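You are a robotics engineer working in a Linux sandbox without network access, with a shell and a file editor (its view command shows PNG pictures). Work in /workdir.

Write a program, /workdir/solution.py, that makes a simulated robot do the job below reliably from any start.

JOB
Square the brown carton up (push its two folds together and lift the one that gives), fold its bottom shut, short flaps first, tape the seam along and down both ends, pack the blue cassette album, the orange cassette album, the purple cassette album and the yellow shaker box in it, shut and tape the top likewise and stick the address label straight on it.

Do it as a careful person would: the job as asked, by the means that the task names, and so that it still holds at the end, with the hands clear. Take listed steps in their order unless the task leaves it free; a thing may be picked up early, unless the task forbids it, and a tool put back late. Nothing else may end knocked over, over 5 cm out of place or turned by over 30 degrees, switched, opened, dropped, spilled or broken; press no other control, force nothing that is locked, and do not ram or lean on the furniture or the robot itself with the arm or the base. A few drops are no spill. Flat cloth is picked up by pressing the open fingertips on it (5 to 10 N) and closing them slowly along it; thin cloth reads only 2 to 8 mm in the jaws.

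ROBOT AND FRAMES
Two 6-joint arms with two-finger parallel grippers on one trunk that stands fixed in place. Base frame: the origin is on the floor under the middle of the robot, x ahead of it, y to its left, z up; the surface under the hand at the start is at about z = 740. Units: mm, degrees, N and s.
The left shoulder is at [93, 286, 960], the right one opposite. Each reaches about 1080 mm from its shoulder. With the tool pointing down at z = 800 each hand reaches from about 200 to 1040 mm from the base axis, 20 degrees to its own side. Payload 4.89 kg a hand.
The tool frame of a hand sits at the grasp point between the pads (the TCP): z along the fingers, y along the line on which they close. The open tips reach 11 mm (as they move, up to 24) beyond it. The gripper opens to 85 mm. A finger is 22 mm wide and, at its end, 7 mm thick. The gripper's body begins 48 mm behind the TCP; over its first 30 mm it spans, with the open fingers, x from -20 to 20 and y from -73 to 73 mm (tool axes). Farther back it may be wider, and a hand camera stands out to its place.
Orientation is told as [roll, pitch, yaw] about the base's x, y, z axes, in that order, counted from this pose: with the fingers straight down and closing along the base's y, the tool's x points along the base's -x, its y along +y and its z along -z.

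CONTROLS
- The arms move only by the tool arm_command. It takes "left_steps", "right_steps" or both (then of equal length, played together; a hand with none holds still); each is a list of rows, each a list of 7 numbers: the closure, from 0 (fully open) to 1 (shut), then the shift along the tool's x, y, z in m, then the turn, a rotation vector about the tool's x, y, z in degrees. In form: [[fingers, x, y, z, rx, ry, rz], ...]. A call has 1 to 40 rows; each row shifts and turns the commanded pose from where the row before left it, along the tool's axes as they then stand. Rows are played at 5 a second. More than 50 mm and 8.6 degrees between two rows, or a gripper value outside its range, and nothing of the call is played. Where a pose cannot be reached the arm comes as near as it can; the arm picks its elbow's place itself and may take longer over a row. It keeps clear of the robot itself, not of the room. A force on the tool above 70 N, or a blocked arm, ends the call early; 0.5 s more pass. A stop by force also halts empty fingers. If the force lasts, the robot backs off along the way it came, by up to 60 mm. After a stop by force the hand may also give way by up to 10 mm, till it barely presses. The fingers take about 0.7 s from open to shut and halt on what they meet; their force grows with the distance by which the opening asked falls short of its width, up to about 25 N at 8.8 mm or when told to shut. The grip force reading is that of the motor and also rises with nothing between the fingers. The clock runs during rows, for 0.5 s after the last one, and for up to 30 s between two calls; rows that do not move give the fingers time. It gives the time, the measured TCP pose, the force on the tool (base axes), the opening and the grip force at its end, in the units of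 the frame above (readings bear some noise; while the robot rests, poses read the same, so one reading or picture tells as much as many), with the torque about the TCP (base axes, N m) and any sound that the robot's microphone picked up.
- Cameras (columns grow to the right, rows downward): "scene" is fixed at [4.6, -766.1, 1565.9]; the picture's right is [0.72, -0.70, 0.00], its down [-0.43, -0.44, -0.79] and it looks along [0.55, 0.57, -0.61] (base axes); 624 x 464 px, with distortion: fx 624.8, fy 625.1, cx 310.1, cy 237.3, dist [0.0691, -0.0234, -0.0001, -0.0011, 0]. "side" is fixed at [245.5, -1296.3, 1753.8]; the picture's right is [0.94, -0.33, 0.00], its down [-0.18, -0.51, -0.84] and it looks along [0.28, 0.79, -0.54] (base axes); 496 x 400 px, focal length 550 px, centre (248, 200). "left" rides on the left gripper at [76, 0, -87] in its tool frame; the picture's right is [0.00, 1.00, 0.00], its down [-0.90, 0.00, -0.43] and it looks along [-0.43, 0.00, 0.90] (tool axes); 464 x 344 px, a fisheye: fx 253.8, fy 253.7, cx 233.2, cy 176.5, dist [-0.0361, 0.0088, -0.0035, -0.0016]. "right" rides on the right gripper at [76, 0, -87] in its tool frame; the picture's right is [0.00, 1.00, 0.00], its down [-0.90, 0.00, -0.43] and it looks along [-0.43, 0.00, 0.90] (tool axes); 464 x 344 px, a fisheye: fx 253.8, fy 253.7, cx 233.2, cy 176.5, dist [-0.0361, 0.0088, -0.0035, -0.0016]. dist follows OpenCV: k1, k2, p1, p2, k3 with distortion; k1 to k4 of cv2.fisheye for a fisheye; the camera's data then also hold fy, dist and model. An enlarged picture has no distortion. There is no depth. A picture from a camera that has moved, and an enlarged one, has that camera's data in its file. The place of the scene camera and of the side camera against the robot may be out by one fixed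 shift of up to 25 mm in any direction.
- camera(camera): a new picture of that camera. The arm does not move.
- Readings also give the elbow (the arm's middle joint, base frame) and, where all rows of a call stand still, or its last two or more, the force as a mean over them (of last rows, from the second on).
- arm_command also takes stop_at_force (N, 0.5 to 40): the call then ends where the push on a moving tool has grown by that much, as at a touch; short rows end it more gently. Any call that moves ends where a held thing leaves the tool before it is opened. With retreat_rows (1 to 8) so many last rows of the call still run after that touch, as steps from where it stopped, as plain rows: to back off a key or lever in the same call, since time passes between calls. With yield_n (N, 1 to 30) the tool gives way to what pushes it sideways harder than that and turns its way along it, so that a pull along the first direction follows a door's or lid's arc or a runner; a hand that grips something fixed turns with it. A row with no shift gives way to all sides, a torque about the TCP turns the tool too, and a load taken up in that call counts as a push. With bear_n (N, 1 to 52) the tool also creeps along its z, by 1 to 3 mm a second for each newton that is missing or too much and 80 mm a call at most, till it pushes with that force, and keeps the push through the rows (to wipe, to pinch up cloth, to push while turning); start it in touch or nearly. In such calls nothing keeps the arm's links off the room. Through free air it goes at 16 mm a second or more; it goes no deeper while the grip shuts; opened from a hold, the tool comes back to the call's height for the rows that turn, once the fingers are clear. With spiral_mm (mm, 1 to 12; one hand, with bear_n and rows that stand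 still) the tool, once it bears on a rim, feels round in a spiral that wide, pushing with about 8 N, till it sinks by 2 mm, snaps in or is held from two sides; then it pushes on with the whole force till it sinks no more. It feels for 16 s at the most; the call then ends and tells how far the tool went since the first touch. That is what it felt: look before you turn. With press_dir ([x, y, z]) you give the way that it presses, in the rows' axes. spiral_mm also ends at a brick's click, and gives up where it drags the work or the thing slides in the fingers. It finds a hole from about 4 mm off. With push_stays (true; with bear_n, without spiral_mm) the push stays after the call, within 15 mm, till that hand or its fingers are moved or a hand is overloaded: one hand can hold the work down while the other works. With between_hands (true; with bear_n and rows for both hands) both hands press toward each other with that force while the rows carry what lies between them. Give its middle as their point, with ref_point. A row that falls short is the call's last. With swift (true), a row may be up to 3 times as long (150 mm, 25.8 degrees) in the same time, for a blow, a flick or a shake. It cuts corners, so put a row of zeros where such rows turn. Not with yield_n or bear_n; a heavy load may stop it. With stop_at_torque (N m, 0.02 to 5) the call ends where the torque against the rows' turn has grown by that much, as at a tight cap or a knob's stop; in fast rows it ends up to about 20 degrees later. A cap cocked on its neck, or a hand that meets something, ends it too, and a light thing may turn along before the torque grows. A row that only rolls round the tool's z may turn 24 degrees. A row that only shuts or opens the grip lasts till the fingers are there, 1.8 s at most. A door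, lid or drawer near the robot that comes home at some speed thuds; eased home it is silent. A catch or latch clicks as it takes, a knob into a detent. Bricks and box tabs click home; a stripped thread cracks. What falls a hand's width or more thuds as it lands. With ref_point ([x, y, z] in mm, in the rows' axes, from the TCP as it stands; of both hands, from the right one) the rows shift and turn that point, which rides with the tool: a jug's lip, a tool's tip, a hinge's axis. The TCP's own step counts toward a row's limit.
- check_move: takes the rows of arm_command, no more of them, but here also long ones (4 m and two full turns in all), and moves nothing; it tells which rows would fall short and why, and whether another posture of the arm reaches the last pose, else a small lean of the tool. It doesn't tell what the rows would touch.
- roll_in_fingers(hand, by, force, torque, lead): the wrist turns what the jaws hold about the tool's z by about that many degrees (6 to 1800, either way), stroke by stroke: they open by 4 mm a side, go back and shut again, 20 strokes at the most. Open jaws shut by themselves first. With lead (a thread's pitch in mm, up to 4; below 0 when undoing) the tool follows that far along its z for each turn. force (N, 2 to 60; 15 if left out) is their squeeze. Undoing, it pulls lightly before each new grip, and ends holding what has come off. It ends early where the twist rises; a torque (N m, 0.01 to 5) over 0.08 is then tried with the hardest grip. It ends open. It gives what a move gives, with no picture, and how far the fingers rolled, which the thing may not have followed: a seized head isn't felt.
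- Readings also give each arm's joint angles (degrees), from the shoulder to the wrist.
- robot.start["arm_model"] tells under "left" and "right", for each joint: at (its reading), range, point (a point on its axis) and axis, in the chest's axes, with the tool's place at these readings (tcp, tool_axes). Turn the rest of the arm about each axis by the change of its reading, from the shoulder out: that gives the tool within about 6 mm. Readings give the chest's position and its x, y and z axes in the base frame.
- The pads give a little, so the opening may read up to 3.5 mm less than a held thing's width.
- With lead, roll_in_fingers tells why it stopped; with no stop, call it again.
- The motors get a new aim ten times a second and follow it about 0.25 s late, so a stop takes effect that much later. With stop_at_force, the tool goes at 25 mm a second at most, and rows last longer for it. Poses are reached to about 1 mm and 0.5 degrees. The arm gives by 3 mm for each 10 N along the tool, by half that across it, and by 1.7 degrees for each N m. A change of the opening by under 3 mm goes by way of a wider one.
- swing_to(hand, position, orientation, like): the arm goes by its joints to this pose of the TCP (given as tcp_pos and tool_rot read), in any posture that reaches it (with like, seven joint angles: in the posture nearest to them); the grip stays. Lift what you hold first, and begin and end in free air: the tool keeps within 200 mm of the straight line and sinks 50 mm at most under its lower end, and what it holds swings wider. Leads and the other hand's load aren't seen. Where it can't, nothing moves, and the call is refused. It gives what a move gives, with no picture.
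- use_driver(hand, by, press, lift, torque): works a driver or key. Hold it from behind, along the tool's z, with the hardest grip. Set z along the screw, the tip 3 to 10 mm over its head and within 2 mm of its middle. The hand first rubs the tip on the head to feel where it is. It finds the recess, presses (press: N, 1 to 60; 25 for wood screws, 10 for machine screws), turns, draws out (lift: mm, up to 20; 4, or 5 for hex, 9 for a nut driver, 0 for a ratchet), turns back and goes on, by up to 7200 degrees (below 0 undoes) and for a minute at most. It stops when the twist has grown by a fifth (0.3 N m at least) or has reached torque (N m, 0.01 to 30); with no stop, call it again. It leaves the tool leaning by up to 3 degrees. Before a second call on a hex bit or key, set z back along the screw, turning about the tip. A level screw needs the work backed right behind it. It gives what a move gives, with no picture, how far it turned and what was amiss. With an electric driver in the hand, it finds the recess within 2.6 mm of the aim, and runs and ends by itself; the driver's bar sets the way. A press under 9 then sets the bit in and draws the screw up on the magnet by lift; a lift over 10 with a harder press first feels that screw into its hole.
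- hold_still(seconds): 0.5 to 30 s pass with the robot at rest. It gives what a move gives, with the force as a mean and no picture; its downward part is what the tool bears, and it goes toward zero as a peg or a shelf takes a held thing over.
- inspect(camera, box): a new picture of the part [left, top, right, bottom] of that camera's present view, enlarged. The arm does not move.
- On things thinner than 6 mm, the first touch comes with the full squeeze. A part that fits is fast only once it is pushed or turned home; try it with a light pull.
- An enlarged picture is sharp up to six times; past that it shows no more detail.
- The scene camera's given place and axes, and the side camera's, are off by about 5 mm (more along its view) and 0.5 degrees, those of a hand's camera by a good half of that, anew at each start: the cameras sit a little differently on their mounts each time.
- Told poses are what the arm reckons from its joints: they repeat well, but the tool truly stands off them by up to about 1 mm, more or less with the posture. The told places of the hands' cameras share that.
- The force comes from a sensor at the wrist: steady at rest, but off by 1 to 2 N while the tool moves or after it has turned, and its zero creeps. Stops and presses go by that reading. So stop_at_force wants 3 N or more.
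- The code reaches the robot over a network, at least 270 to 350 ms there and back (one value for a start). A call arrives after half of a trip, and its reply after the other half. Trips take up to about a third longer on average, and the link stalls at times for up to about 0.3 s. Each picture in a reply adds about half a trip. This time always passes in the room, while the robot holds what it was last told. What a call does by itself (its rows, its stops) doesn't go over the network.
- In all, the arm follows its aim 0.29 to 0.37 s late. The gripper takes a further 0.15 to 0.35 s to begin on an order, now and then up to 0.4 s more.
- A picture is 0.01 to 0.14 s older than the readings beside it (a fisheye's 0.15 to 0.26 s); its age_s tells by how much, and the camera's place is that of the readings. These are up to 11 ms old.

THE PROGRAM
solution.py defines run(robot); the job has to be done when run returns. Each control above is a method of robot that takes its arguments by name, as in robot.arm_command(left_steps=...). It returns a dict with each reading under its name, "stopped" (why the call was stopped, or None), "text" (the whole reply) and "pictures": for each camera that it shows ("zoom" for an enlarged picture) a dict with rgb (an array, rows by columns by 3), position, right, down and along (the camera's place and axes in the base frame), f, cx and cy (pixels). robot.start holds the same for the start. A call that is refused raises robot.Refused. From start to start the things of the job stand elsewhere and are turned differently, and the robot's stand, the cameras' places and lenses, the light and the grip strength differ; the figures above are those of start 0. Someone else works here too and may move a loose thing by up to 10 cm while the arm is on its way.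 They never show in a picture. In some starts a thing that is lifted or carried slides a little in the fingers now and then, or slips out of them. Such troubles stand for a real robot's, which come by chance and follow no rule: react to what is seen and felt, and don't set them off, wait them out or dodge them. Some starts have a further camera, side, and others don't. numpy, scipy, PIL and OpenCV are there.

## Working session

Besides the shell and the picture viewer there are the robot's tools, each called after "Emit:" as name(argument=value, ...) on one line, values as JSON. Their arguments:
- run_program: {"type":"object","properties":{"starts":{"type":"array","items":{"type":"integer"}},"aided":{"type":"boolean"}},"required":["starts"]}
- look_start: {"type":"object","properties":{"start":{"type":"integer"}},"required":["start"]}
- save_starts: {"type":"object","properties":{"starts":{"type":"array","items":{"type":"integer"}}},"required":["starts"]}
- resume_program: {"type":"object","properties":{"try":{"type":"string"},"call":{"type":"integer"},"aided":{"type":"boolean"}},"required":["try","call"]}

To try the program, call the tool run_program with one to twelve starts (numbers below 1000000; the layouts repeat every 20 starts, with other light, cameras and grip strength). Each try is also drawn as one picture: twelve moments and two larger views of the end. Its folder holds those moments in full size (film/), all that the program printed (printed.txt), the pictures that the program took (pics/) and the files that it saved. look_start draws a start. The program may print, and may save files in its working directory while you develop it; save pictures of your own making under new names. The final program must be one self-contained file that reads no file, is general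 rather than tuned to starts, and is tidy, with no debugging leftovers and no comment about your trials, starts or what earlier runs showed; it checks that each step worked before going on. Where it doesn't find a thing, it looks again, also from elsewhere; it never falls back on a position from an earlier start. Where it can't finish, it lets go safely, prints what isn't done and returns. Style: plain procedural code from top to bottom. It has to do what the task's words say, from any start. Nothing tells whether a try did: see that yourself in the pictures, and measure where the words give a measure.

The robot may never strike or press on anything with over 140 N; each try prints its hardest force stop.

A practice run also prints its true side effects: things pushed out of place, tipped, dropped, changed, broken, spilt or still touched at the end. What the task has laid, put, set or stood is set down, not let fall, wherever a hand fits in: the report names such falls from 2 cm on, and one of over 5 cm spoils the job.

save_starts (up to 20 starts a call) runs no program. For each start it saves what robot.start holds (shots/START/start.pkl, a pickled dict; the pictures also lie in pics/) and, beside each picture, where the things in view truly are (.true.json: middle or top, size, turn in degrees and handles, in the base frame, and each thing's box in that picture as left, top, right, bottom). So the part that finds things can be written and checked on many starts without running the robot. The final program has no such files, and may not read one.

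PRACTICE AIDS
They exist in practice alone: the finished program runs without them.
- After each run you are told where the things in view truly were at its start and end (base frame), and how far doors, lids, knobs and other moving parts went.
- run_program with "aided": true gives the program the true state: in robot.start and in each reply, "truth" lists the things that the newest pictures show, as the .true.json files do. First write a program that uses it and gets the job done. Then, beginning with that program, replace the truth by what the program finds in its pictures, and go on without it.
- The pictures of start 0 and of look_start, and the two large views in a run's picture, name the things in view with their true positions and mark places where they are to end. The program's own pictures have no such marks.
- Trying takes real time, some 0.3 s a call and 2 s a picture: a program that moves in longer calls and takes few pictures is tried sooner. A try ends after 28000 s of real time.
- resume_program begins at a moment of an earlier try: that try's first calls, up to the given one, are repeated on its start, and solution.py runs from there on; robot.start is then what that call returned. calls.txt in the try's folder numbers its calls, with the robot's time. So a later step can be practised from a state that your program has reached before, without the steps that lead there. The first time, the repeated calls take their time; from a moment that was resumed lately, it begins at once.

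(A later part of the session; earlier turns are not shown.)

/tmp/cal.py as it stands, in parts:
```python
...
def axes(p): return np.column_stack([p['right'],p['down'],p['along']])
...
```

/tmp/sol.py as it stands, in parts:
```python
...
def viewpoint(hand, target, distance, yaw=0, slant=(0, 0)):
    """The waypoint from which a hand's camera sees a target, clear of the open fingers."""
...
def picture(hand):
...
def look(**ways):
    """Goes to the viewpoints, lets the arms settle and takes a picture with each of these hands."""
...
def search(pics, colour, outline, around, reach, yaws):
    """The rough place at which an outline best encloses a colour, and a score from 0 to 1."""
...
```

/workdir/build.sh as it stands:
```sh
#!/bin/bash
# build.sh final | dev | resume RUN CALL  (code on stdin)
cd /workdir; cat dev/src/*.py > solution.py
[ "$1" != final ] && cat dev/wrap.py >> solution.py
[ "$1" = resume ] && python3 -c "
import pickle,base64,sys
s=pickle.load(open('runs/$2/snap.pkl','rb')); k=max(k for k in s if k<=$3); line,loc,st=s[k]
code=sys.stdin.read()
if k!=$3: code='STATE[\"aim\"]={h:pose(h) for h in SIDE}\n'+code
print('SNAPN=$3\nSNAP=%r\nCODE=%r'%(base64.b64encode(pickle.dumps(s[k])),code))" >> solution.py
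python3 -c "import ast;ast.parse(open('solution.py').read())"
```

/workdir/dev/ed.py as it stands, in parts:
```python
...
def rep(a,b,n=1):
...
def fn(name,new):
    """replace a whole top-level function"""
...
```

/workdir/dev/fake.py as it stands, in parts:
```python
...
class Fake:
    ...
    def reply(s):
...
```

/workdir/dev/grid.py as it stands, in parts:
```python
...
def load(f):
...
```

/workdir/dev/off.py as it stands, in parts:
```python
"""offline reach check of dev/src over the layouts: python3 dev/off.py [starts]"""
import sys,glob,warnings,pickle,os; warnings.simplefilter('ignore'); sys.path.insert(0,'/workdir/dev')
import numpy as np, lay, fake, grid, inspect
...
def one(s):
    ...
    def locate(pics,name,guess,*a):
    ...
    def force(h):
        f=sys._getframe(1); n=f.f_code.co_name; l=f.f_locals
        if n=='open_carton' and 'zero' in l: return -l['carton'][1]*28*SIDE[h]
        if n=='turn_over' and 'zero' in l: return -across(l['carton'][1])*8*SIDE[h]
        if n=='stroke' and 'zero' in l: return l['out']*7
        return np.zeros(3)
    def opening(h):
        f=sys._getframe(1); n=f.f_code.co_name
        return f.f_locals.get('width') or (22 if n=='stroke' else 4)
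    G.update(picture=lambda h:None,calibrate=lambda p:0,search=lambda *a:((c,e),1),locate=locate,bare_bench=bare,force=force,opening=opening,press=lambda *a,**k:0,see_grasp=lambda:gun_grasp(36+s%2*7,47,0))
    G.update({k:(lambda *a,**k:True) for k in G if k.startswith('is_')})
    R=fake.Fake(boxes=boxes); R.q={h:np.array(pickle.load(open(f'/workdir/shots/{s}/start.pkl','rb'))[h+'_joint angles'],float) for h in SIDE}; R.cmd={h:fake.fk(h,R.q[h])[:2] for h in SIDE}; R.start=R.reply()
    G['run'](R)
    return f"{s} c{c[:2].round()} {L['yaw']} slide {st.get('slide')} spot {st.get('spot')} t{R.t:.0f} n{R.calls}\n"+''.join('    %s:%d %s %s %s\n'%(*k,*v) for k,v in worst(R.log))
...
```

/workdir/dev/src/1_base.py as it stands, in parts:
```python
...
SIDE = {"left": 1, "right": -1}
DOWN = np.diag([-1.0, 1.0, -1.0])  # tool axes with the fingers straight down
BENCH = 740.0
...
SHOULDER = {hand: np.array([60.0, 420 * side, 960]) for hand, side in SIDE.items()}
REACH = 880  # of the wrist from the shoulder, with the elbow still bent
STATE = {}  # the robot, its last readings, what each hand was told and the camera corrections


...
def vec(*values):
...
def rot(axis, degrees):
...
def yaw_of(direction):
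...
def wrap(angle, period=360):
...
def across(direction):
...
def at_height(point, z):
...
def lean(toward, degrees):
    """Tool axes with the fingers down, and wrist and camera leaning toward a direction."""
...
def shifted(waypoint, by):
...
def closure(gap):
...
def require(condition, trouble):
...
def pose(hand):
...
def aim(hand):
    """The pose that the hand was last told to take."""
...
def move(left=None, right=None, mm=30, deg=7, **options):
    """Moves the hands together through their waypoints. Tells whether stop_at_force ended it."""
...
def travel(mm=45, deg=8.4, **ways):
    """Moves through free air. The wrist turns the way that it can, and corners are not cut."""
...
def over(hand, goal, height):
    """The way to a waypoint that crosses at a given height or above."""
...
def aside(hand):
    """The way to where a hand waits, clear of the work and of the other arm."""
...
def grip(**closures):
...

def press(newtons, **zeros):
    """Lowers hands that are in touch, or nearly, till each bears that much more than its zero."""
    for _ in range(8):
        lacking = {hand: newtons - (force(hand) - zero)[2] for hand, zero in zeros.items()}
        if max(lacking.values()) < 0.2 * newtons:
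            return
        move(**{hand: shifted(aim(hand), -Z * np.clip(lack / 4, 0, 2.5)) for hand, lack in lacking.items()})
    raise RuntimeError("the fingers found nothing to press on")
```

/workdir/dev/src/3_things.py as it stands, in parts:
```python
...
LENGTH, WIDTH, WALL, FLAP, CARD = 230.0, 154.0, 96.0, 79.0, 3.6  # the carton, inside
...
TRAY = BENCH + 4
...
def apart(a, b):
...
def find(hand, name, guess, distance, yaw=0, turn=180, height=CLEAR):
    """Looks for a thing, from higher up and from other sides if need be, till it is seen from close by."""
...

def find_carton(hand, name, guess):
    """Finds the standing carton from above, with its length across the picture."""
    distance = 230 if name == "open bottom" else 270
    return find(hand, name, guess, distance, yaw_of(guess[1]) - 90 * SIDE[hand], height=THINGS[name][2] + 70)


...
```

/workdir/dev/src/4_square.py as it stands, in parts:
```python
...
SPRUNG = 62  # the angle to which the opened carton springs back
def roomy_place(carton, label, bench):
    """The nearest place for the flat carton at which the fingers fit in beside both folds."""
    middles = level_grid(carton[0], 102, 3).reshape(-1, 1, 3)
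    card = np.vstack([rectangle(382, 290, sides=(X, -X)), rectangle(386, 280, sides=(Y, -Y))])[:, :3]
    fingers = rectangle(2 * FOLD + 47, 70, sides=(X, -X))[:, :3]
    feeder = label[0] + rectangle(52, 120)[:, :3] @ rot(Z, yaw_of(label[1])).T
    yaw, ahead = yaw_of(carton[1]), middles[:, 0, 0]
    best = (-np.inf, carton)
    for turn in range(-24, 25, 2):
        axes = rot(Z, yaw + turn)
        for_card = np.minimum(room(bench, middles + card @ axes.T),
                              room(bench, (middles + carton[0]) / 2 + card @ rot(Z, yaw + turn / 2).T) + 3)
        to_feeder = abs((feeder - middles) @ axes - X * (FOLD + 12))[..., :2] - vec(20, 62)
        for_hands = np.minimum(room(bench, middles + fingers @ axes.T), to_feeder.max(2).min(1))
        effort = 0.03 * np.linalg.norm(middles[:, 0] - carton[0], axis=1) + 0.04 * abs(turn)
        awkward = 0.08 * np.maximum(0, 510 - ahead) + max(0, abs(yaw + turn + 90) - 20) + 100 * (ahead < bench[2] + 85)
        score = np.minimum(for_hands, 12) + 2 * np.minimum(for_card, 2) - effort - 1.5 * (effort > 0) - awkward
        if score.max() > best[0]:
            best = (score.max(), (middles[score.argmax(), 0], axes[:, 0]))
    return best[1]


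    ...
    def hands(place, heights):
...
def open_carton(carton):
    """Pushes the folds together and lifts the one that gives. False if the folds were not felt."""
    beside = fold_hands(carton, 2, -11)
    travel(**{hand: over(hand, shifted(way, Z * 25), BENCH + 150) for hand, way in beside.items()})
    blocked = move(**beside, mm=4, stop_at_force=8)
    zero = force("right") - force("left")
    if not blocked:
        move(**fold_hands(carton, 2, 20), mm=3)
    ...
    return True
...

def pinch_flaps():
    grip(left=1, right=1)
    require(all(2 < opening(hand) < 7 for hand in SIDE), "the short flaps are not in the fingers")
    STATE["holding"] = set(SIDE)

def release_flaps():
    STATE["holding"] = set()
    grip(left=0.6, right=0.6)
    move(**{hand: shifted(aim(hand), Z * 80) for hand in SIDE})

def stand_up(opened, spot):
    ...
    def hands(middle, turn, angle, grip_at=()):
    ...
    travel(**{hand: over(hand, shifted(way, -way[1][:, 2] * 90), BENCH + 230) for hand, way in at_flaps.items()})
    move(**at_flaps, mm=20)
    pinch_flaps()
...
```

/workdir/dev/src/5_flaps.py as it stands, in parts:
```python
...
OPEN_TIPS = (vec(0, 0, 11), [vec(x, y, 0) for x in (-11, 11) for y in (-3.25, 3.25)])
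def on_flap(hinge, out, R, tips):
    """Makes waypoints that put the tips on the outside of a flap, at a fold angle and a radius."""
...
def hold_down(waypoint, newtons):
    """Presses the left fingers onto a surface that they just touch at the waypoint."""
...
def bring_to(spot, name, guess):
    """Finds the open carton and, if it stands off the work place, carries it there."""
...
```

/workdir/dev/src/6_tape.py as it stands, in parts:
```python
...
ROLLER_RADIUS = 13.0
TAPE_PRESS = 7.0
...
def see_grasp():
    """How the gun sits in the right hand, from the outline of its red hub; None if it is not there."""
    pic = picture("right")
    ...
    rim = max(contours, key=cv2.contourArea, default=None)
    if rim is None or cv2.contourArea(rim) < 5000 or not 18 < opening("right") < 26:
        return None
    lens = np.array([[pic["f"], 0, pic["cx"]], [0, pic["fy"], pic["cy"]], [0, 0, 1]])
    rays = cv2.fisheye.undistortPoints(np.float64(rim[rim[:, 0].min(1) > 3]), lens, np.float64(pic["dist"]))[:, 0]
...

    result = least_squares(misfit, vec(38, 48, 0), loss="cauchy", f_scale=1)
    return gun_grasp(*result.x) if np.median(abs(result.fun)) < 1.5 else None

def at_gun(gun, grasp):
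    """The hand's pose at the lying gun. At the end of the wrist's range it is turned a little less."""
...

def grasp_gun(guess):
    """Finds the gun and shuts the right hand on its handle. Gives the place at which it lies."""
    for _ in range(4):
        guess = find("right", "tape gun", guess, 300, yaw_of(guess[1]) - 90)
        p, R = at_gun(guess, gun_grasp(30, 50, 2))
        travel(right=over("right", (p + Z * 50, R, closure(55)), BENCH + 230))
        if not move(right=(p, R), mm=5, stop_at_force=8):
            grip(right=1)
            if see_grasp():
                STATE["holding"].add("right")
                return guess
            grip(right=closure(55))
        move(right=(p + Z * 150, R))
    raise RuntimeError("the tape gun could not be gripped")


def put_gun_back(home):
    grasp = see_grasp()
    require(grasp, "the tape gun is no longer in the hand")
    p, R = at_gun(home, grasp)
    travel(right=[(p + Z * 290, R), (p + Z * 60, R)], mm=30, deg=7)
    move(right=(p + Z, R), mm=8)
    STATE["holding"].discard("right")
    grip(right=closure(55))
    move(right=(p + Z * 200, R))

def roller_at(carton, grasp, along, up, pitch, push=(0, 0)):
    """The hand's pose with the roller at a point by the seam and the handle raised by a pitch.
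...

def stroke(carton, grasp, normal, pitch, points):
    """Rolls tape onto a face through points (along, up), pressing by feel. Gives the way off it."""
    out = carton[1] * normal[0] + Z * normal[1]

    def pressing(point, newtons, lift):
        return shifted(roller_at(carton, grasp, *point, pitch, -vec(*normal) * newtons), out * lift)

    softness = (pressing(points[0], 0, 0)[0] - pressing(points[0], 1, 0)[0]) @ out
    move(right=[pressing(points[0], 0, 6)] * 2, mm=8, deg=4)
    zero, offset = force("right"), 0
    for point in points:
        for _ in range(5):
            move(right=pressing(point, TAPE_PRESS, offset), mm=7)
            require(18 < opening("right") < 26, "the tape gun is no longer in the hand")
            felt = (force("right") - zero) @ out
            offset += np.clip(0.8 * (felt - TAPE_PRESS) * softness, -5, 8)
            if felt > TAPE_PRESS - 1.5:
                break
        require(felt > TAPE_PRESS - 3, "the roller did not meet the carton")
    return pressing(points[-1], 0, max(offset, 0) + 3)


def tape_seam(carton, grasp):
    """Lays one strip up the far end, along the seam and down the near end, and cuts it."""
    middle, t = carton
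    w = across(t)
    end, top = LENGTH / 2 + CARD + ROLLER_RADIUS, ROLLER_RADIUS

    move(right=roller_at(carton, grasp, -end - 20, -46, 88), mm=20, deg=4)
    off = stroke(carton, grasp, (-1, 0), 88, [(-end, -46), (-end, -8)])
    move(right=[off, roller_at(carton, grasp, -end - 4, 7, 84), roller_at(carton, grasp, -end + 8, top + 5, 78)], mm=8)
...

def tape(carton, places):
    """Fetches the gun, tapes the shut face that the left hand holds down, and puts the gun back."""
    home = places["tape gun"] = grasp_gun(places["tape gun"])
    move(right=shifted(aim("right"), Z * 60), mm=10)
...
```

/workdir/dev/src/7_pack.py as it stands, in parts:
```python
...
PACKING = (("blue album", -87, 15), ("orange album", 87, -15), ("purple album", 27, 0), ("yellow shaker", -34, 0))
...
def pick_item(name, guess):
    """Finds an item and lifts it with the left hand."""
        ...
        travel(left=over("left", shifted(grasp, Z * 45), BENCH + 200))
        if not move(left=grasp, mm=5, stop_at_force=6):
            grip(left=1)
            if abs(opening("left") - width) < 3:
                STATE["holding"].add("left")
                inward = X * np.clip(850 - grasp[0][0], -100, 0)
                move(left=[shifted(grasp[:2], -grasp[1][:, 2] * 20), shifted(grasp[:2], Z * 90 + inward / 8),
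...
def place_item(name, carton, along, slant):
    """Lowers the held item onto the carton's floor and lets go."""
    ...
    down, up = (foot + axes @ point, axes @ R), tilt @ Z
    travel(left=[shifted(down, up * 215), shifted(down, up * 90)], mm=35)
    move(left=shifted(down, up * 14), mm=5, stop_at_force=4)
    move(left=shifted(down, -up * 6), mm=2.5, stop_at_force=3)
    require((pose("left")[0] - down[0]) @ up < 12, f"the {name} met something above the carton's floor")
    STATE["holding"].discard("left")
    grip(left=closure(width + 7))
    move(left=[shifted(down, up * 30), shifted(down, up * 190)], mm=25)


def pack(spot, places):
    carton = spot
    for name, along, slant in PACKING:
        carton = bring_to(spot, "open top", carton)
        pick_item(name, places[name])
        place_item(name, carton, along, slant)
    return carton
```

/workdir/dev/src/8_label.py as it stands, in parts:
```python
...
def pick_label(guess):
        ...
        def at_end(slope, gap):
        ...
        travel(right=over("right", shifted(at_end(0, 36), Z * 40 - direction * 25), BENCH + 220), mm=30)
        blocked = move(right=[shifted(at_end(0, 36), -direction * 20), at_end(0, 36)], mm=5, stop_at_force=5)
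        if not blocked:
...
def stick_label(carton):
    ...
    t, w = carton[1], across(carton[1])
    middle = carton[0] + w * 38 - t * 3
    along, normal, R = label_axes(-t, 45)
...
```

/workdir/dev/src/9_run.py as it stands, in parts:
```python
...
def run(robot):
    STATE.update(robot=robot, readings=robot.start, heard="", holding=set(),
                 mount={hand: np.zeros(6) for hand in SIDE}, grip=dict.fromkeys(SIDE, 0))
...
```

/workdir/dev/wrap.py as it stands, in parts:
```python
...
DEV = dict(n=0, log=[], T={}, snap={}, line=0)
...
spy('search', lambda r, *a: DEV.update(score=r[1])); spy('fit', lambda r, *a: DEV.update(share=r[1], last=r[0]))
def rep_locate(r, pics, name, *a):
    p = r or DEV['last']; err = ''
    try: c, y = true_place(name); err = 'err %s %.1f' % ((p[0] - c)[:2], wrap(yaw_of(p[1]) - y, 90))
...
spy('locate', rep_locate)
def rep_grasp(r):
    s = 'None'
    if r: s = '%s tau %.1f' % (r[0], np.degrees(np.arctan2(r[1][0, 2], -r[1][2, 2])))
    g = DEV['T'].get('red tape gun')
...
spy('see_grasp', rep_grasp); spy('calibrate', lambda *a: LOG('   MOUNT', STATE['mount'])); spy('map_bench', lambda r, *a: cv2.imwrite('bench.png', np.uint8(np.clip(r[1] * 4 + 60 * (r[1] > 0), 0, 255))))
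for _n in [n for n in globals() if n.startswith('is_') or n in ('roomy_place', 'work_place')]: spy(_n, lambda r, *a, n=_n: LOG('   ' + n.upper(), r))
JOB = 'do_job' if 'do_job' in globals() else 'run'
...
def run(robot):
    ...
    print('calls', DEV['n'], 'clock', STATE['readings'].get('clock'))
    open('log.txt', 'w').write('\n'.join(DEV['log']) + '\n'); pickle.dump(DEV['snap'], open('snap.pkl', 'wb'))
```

```bash
cd /workdir
cat > /tmp/e.py <<'E'
import sys; sys.path.insert(0,'/workdir/dev')
from ed import *
rep('''STATE = {}  # the robot, its last readings, what each hand was told and the camera corrections
''','''STATE = {}  # the robot, its last readings, what each hand was told and holds, and the camera corrections


class Slipped(RuntimeError):
    """What a hand held has left its fingers."""
''')
rep('''        parted = re.search(r"row (\\d+) \\((\\w+) hand\\): the held thing left", reply["text"])
        if parted and parted[2] not in STATE["holding"]:
''','''        for hand, width in STATE["holding"].items():
            if opening(hand) < width / 2:
                del STATE["holding"][hand]
                raise Slipped(f"the {hand} hand lost what it held")
        parted = re.search(r"row (\\d+) .*the held thing left", reply["stopped"] or "")
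        if parted:
''')
rep('''def press(newtons''','''def take(width, *hands):
    """Shuts the hands. Tells whether each then holds something of about that width."""
    grip(**dict.fromkeys(hands, 1))
    held = all(abs(opening(hand) - width) < min(3.5, width / 2) for hand in hands)
    if held:
        STATE["holding"].update(dict.fromkeys(hands, width))
    return held


def let_go(gap, *hands):
    for hand in hands:
        STATE["holding"].pop(hand, None)
    grip(**dict.fromkeys(hands, closure(gap)))


def press(newtons''')
rep('holding=set()','holding={}')
fn('pinch_flaps','''
def pinch_flaps():
    require(take(CARD, *SIDE), "the short flaps are not in the fingers")
''')
rep('''    STATE["holding"] = set()
    grip(left=0.6, right=0.6)
''','''    let_go(34, *SIDE)
''')
rep('''def find_carton(''','''def is_still_there(name, place, *hands):
    """A last look, from where the hands hover."""
    for hand in hands:
        locate([picture(hand)], name, place, 130, 45)
    return True


def find_carton(''')
rep('''    blocked = move(**beside,''','''    is_still_there("flat carton", carton, *SIDE)
    blocked = move(**beside,''')
rep('''    move(**at_flaps, mm=20)''','''    is_still_there("opened carton", opened, *SIDE)
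    move(**at_flaps, mm=20)''')
# ---- gun
fn('gun_grasp','''
def gun_grasp(tilt, along, up, twist=0):
    """The tool's position and axes in the gun's axes."""
    return vec(along, 0, up), rot(Y, -tilt) @ rot(Z, 180 + twist) @ DOWN
''')
rep('''red hub; None if it is not there."""''','''red hub."""''')
rep('''    if rim is None or cv2.contourArea(rim) < 5000 or not 18 < opening("right") < 26:
        return None
''','''    require(rim is not None and cv2.contourArea(rim) > 4000, "the tape gun is not seen in the hand")
''')
rep('''    result = least_squares(misfit, vec(38, 48, 0), loss="cauchy", f_scale=1)
    return gun_grasp(*result.x) if np.median(abs(result.fun)) < 1.5 else None''','''    return gun_grasp(*least_squares(misfit, vec(34, 48, 0, 0), loss="cauchy", f_scale=1).x)''')
fn('grasp_gun','''
def grasp_gun(guess):
    """Finds the gun and shuts the right hand on its handle. Gives the place at which it lies."""
    for _ in range(4):
        guess = find("right", "tape gun", guess, 300, yaw_of(guess[1]) - 90)
        p, R = at_gun(guess, gun_grasp(30, 50, 2))
        travel(right=over("right", (p + Z * 50, R, closure(55)), BENCH + 230))
        if is_still_there("tape gun", guess, "right") and not move(right=(p, R), mm=5, stop_at_force=8):
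            if take(22, "right"):
                return guess
            let_go(55, "right")
        move(right=(p + Z * 150, R))
    raise RuntimeError("the tape gun could not be gripped")


def lift_gun():
    move(right=shifted(aim("right"), Z * 60), mm=10)
    move(right=shifted(aim("right"), Z * 220), mm=25)
''')
fn('put_gun_back','''
def put_gun_back(home):
    p, R = at_gun(home, gun_grasp(34, 48, 2))
    travel(right=[(p + Z * 290, R), (p + Z * 60, R)], mm=30, deg=7)
    p, R = at_gun(home, see_grasp())
    move(right=(at_height(p, min(p[2], TRAY + 33)), R), mm=8)
    let_go(55, "right")
    move(right=(p + Z * 200, R))
''')
fn('stroke','''
def stroke(carton, grasp, normal, pitch, points):
    """Rolls tape onto a face through points (along, up), pressing by feel. Gives how far out the face was felt."""
    out = carton[1] * normal[0] + Z * normal[1]

    def pressing(point, newtons, lift):
        return shifted(roller_at(carton, grasp, *point, pitch, -vec(*normal) * newtons), out * lift)

    softness = (pressing(points[0], 0, 0)[0] - pressing(points[0], 1, 0)[0]) @ out
    move(right=[pressing(points[0], 0, 6)] * 2, mm=8, deg=4)
    zero, offset = force("right"), 0
    for point in points:
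        for _ in range(5):
            move(right=pressing(point, TAPE_PRESS, offset), mm=7)
            felt = (force("right") - zero) @ out
            offset += np.clip(0.8 * (felt - TAPE_PRESS) * softness, -5, 8)
            if felt > TAPE_PRESS - 1.5:
                break
    return offset


def steady(carton):
    """Puts the left hand on the carton's edge, out of the gun's way, unless it is there already."""
    middle, t = carton
    w = across(t)
    edge = on_flap(middle - w * 78.8 - Z * CARD / 2, -w, lean(-w, 45), OPEN_TIPS)
    if apart(aim("left"), edge(90, 24)) > 10:
        travel(left=[shifted(aim("left"), Z * 30 + t * 20), shifted(edge(90, 24, 60), t * 80 - w * 60), edge(90, 24, 25)])
        hold_down(edge(90, 24), 20)
''')
fn('tape_seam','''
def tape_seam(carton):
    """Lays one strip up the far end, along the seam and down the near end, and cuts it."""
    end, top = LENGTH / 2 + CARD + ROLLER_RADIUS, ROLLER_RADIUS

    def carry(*stations, mm=8):
        move(right=[roller_at(carton, grasp, *station) for station in stations], mm=mm, deg=4)

    travel(right=roller_at(carton, gun_grasp(34, 48, 2), -150, 60, 88), mm=30, deg=7)
    grasp = see_grasp()
    carry((-end - 20, -46, 88), mm=20)
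    out = stroke(carton, grasp, (-1, 0), 88, [(-end, -46), (-end, -8)]) + 4
    carry((-end - out, -8, 88), (-end - out, 7, 84), (-end + 8, top + 5, 78))
    grasp = see_grasp()
    out = stroke(carton, grasp, (0, 1), 75, [(-109, top), (-90, top), (-52, top)]) + 4
    steady(carton)  # the tape and the roller now hold the flaps
    carry((-52, top + out, 75))
    grasp = see_grasp()
    out = stroke(carton, grasp, (0, 1), 52, [(-52, top), (-10, top), (60, top), (110, top)]) + 4
    carry((110, top + out, 52), (end - 8, top + 5, 44), (end + 5, 7, 38))
    grasp = see_grasp()
    wall = end + stroke(carton, grasp, (1, 0), 38, [(end, -11), (end, -28), (end, -46)])

    # Raising the handle brings the blade onto the tape.
    carry((wall + 3, -56, 42))
    STATE["heard"] = ""
    for pitch in (50, 53, 56, 59):
        carry((wall, -56, pitch))
        if "snap" in STATE["heard"]:
            break
    carry((end + 35, -56, pitch), (end + 35, 50, 66), mm=20)


def is_taped(carton):
    """Looks along the seam and at both ends."""
    middle, t = carton
    views = {}
    for hand, side in SIDE.items():
        slant = (across(t) * 0.45 - t * 0.45) * side
        views[hand] = over(hand, viewpoint(hand, middle + t * side * 100, 230, yaw_of(t) - 90 * side, slant), middle[2] + 100)
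    locate(look(**views), "shut top" if middle[2] < 880 else "shut bottom", carton, 30, 10)
    return True
''')
fn('tape','''
def tape(end, carton, places):
    """Fetches the gun, tapes the shut face that the left hand holds down, and puts the gun back."""
    gun, home, laid = places["tape gun"], None, False
    for _ in range(4):
        gun = grasp_gun(gun)
        home = places["tape gun"] = home or gun
        try:
            lift_gun()
            if not laid:
                tape_seam(carton)
                laid = True
            travel(left=aside("left"))
            put_gun_back(home)
        except Slipped:
            gun = aim("right")[0], gun[1]
            continue
        if is_taped(carton):
            travel(right=aside("right"))
            return find_carton("left", "shut " + end, carton)
        gun, laid = home, False
        steady(carton)
    raise RuntimeError("the tape does not cover the seam")
''')
# ---- items
rep('''        if not move(left=grasp, mm=5, stop_at_force=6):
            grip(left=1)
            if abs(opening("left") - width) < 3:
                STATE["holding"].add("left")
''','''        if is_still_there(name, guess, "left") and not move(left=grasp, mm=5, stop_at_force=6):
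            if take(width, "left"):
''')
rep('''    move(left=shifted(down, up * 14), mm=5, stop_at_force=4)
''','''    is_still_there("open top", carton, "left")
    move(left=shifted(down, up * 14), mm=5, stop_at_force=4)
''')
rep('''    travel(left=[shifted(down, up * 215), shifted(down, up * 90)], mm=35)
''','''    travel(left=shifted(down, up * 215), mm=35)
    is_still_there("open top", carton, "left")
    travel(left=shifted(down, up * 90), mm=35)
''')
rep('@ up < 12,','@ up < 25,')
rep('''    STATE["holding"].discard("left")
    grip(left=closure(width + 7))
''','''    let_go(width + 7, "left")
''')
fn('pack','''
def pack(spot, places):
    carton = spot
    for name, along, slant in PACKING:
        for _ in range(3):
            carton = bring_to(spot, "open top", carton)
            try:
                pick_item(name, places[name])
                place_item(name, carton, along, slant)
                break
            except Slipped:
                places[name] = aim("left")[0], X
    return carton
''')
rep('w * 38 - t * 3','w * 38')
rep('''        blocked = move(right=[shifted(at_end(0, 36)''','''        is_still_there("label", guess, "right")
        blocked = move(right=[shifted(at_end(0, 36)''')
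rep('''    tape(carton, places)
    carton = find_carton("left", "shut bottom", carton)
''','''    carton = tape("bottom", carton, places)
''')
rep('''    tape(carton, places)
    pick_label''','''    carton = tape("top", carton, places)
    travel(left=aside("left"))
    pick_label''')
E
python3 /tmp/e.py; python3 - <<'E'
s=open('/workdir/dev/wrap.py').read()
s=s.replace("def rep_locate(r, pics, name, *a):\n","def keep(kind, pics, *a): DEV.setdefault('keep', []).append((DEV['n'], kind, [{k: v for k, v in p.items() if k != 'smooth'} for p in pics], a, STATE['mount'], {h: pose(h) for h in SIDE}, {k: t for k, t in DEV['T'].items() if t['n'] > DEV['n'] - 2}))\nspy('picture', lambda r, *a: DEV.update(pic=r))\ndef rep_locate(r, pics, name, *a):\n    keep(sys._getframe(2).f_code.co_name, pics, name, *a)\n")
s=s.replace("def rep_grasp(r):\n","def rep_grasp(r):\n    keep('grasp', [DEV['pic']])\n")
s=s.replace("pickle.dump(DEV['snap'], open('snap.pkl', 'wb'))","pickle.dump(DEV['snap'], open('snap.pkl', 'wb')); pickle.dump([(*k[:2], [{a: (cv2.imencode('.jpg', b, [1, 97, cv2.IMWRITE_JPEG_SAMPLING_FACTOR, cv2.IMWRITE_JPEG_SAMPLING_FACTOR_444])[1] if 0 else None) if a == 'rgb' else b for a, b in dict(p, sum=int(p['rgb'].sum())).items()} for p in k[2]], *k[3:]) for k in DEV.get('keep', [])], open('keep.pkl', 'wb'))")
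s=s.replace("(cv2.imencode('.jpg', b, [1, 97, cv2.IMWRITE_JPEG_SAMPLING_FACTOR, cv2.IMWRITE_JPEG_SAMPLING_FACTOR_444])[1] if 0 else None)","None")
s=s.replace("if n.startswith('is_') or","if n.startswith('is_') and n != 'is_still_there' or")
open('/workdir/dev/wrap.py','w').write(s)
E
cat > dev/keep.py <<'E'
"""from keep import *: loads dev/src; kept(rundir) -> [(n, caller, pics, args, mount, poses, truth)] with pictures restored; use(k) sets STATE"""
import glob,pickle,numpy as np,cv2
from PIL import Image
exec(''.join(open(f).read() for f in sorted(glob.glob('/workdir/dev/src/*.py'))))
np.set_printoptions(precision=1, suppress=True, linewidth=200)
def kept(run,want=lambda k:True):
    ims={}
    for f in glob.glob(run+'/pics/*.png'):
        im=np.array(Image.open(f).convert('RGB')); ims[int(im.sum())]=im,f
    for k in pickle.load(open(run+'/keep.pkl','rb')):
        if not want(k): continue
        if any(p['sum'] not in ims for p in k[2]): print('missing pic',run,k[0]); continue
        for p in k[2]: p['rgb'],p['file']=ims[p['sum']]; p['smooth']=cv2.GaussianBlur(np.float32(p['rgb'])/255,(0,0),.8)
        STATE['mount']=k[4]; STATE['readings']={}
        for h,(p,R) in k[5].items(): STATE['readings'].update({h+'_tcp_pos':p,h+'_tool_rot':Rotation.from_matrix(R@DOWN).as_euler('xyz',degrees=True)})
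        yield k
E
sed -i "s/return f.f_locals.get('width') or (22 if n=='stroke' else 4)/return f.f_locals.get('width') or 4/; s/for k in G if k.startswith('is_')})/for k in G if k.startswith('is_') and k!='is_taped'})/; s/gun_grasp(36+s%2\*7,47,0)/gun_grasp(30+s%2*13,47,0)/" dev/off.py
OMP_NUM_THREADS=1 python3 dev/off.py
```

```text
0 c[688. -41.] -109.0 slide None spot [630.   0.] t744 n232
1 c[481. -78.] -105.0 slide None spot [550.   0.] t746 n232
    stand_up:709 right self 5 ('upper', 'w2')
    stick_label:1171 right self 19 ('upper', 'w3')
2 c[617.  76.] -95.0 slide None spot [630.  60.] t746 n232
3 c[675.  49.] -92.0 slide (array([-81.,  15.]), 2) spot [630.  50.] t773 n238
4 c[623.  -8.] -94.0 slide (array([75., 24.]), 2) spot [630.  10.] t763 n238
5 c[612.  53.] -100.0 slide (array([3., 6.]), 0) spot [630.  50.] t759 n238
6 c[630. -51.] -82.0 slide (array([39., 30.]), -4) spot [630.   0.] t761 n238
7 c[700. 147.] -75.0 slide None spot [630.  90.] t750 n232
    pick_item:1071 left hits leaflet -18 box
    take:238 left hits leaflet -18 box
8 c[474.  95.] -86.0 slide (array([ 6., 27.]), 16) spot [550.  70.] t765 n238
    turn_over:1037 left hits leaflet 3 w3
    pick_label:1142 right self 15 ('upper', 'w2')
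    stick_label:1164 right jump -38 [-16.  13.   0. 134. 152.  16.  53.]
9 c[564.  77.] -88.0 slide (array([0., 0.]), 8) spot [559.7  60. ] t766 n238
10 c[634. 112.] -89.0 slide (array([12., 18.]), -4) spot [630.  90.] t767 n238
11 c[519.  51.] -90.0 slide (array([-78.,  21.]), 6) spot [555.  60.] t766 n238
    stand_up:714 left self 0 ('upper', 'w2')
12 c[602. -58.] -99.0 slide (array([ 0., 27.]), 0) spot [598.4   0. ] t761 n238
13 c[515.  83.] -90.0 slide None spot [550.  70.] t746 n232
14 c[691. -62.] -89.0 slide (array([12., 18.]), -8) spot [630.   0.] t769 n238
15 c[590.  56.] -105.0 slide (array([ 0., -6.]), 0) spot [599.6  40. ] t763 n238
16 c[604.  77.] -77.0 slide (array([0., 6.]), 0) spot [596.2  80. ] t766 n238
17 c[519. 101.] -90.0 slide None spot [555.  70.] t746 n232
    stand_up:714 left self 16 ('upper', 'w2')
18 c[680.  26.] -84.0 slide None spot [630.  30.] t744 n232
19 c[492. 116.] -71.0 slide (array([39.,  0.]), -22) spot [550.  70.] t768 n238
    stand_up:714 left self 18 ('upper', 'w2')
```

```bash
cd /workdir && sed -n '709p;714p;1142p;1164p;1171p' /tmp/sol.py; cat dev/kin.py | head -70; grep -n "self" dev/fake.py | head
```

```text
    travel(**{hand: over(hand, shifted(way, -way[1][:, 2] * 90), BENCH + 230) for hand, way in at_flaps.items()})
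    move(**hands(at_height(middle, BENCH + 125), rot(Z, yaw_of(e) + 90), 90), mm=15, deg=4)
        blocked = move(right=[shifted(at_end(0, 36), -direction * 20), at_end(0, 36)], mm=5, stop_at_force=5)
    travel(right=[(vec(max(start[0], 560), start[1], BENCH + 250), None),
    move(right=shifted(aim("right"), Z * 50 - R[:, 2] * 90), mm=15)
import sys; sys.path.insert(0,'/workdir/dev')
from lib0 import *
M=pickle.load(open('/workdir/shots/0/start.pkl','rb'))['arm_model']
def rodr(a,t):
    K=np.array([[0,-a[2],a[1]],[a[2],0,-a[0]],[-a[1],a[0],0]]); return np.eye(3)+np.sin(t)*K+(1-np.cos(t))*K@K
def fk(h,q):
    m=M[h]; R=np.eye(3); t=A(0,0,960); P=[];AX=[]
    for i in range(7):
        a=A(*m['axis'][i]); p=A(*m['point'][i]); P.append(R@p+t); AX.append(R@a)
        if i==2: continue
        Q=rodr(unit(a),np.radians(q[i]-m['at'][i])); t=t+R@(p-Q@p); R=R@Q
    return R@A(*m['tcp'])+t,R@np.array(m['tool_axes']).T,np.array(P),np.array(AX)
def ik(h,p,R,q):
    q=np.array(q,float)
    for it in range(40):
        pp,RR,P,AX=fk(h,q); e=np.r_[(p-pp)/300,Rot.from_matrix(R@RR.T).as_rotvec()]
        if np.linalg.norm(e)<1e-3: return q,True
        J=np.vstack([np.cross(AX,pp-P).T/300,AX.T]); d=J.T@np.linalg.solve(J@J.T+1e-4*np.eye(6),e)
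        q+=np.degrees(d*min(1,.3/np.abs(d).max()))
    return q,False
def track(h,q,wps):
    out=[]; p0,Ra=fk(h,q)[:2]
    for p,R in wps:
        n=nrows((p0,Ra),(p,R),40,10); rv=Rot.from_matrix(Ra.T@R).as_rotvec(); ok=True
        for i in range(1,n+1):
            q,o=ik(h,p0+(p-p0)*i/n,Ra@Rot.from_rotvec(rv*i/n).as_matrix(),q); ok&=o
            rg=np.array(M[h]['range']); ok&=bool(np.all(q>=rg[:,0]-1e-6) and np.all(q<=rg[:,1]+1e-6))
        out.append((q,ok)); p0,Ra=p,R
    return out
def caps(h,q):
    p,R,P,AX=fk(h,q); z=R[:,2]; x=R[:,0]; y=R[:,1]; s=1 if h=='left' else -1; a=AX[1]*s
    W=p-242*z; W1=P[5]; F=P[4]
    return dict(base=(P[0]-150*Z,P[0]+20*Z,65),upper=(P[1],P[3]-131*a,58),elbow=(P[3]-150*a,P[3],60),fore=(P[3],F,42),w1=(F+20*a,W1,42),w2=(W1-unit(W-W1)*20,W,42),w3=(W-20*z,p-140*z,40),
      palm=(p-70*z-55*y,p-70*z+55*y,22),fing=(p-40*z,p+10*z,16),cam=(p-101*z+82*x,p-120*z+35*x,18),box=(p-102*z-38*x,p-102*z,24))
def segd(a,b,c,d):
    s=np.linspace(0,1,12)[:,None]; P=a+(b-a)*s; t=np.clip((P-c)@(d-c)/((d-c)@(d-c)+1e-9),0,1)[:,None]
    return np.linalg.norm(P-c-(d-c)*t,axis=1).min()
def clear(C1,C2,skip=()):
    return min((round(segd(*C1[i][:2],*C2[j][:2])-C1[i][2]-C2[j][2]),i,j) for i in C1 for j in C2)
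def selfclear(C):
    return min(clear({k:C[k] for k in('base','upper')},{k:C[k] for k in('w1','w2','w3','palm','cam')}),clear({'fore':C['fore']},{k:C[k] for k in('w3','palm','cam','fing')}))
HOME={h:A(*M[h]['at']) for h in M}
44:                if c[0]<25: s.flag(h+' self',c[0],c[1:])
```

```bash
cd /workdir && cat > /tmp/e.py <<'E'
import sys; sys.path.insert(0,'/workdir/dev')
from ed import *
rep('-way[1][:, 2] * 90), BENCH + 230','-way[1][:, 2] * 78), BENCH + 230')
rep('''    move(**hands(at_height(middle, BENCH + 125), rot(Z, yaw_of(e) + 90), 90), mm=15, deg=4)
''','''    move(**hands(at_height(middle, BENCH + 135), rot(Z, yaw_of(e) + 90), SPRUNG), mm=15)
''')
rep('np.maximum(0, 510 - ahead)','np.maximum(0, 510 - ahead - 0.6 * np.minimum(middles[:, 0, 1], 0))')
rep('Z * 50 - R[:, 2] * 90), mm=15','Z * 60 - R[:, 2] * 40 - Y * 50), mm=15')
E
python3 /tmp/e.py; OMP_NUM_THREADS=1 python3 dev/off.py 1 8 11 17 19 0 10 12 && ./build.sh dev
```

```text
1 c[481. -78.] -105.0 slide (array([66., 15.]), 10) spot [550.   0.] t764 n238
    stand_up:709 right self 19 ('upper', 'w2')
8 c[474.  95.] -86.0 slide (array([ 6., 27.]), 16) spot [550.  70.] t765 n238
    turn_over:1037 left hits leaflet 3 w3
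    pick_label:1142 right self 15 ('upper', 'w2')
    stick_label:1164 right jump -38 [-16.  13.   0. 134. 152.  16.  53.]
11 c[519.  51.] -90.0 slide (array([-78.,  21.]), 6) spot [555.  60.] t765 n238
17 c[519. 101.] -90.0 slide None spot [555.  70.] t746 n232
19 c[492. 116.] -71.0 slide (array([39.,  0.]), -22) spot [550.  70.] t768 n238
0 c[688. -41.] -109.0 slide None spot [630.   0.] t744 n232
10 c[634. 112.] -89.0 slide (array([12., 18.]), -4) spot [630.  90.] t767 n238
12 c[602. -58.] -99.0 slide (array([ 0., 27.]), 0) spot [598.4   0. ] t761 n238
```

```bash
cd /workdir && cat > /tmp/e.py <<'E'
import sys; sys.path.insert(0,'/workdir/dev')
from ed import *
rep('np.maximum(0, 510 - ahead - 0.6 * np.minimum(middles[:, 0, 1], 0))','np.maximum(0, 510 - ahead)')
rep('''        score = np.minimum(for_hands''','''        later_wrist = middles[:, 0] + axes @ vec(200, -310, 0) - SHOULDER["right"]
        awkward += 0.25 * np.maximum(0, 270 - np.linalg.norm(later_wrist[:, :2], axis=1))
        score = np.minimum(for_hands''')
E
python3 /tmp/e.py; OMP_NUM_THREADS=1 python3 dev/off.py 1 8 11 12 6 && ./build.sh dev
```

```text
1 c[481. -78.] -105.0 slide (array([30.,  0.]), -4) spot [550.   0.] t764 n238
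8 c[474.  95.] -86.0 slide (array([ 6., 27.]), 16) spot [550.  70.] t765 n238
    turn_over:1039 left hits leaflet 3 w3
    pick_label:1144 right self 15 ('upper', 'w2')
    stick_label:1166 right jump -38 [-16.  13.   0. 134. 152.  16.  53.]
11 c[519.  51.] -90.0 slide (array([-78.,  21.]), 6) spot [555.  60.] t765 n238
12 c[602. -58.] -99.0 slide (array([ 0., 27.]), 0) spot [598.4   0. ] t761 n238
6 c[630. -51.] -82.0 slide (array([39., 30.]), -4) spot [630.   0.] t761 n238
```

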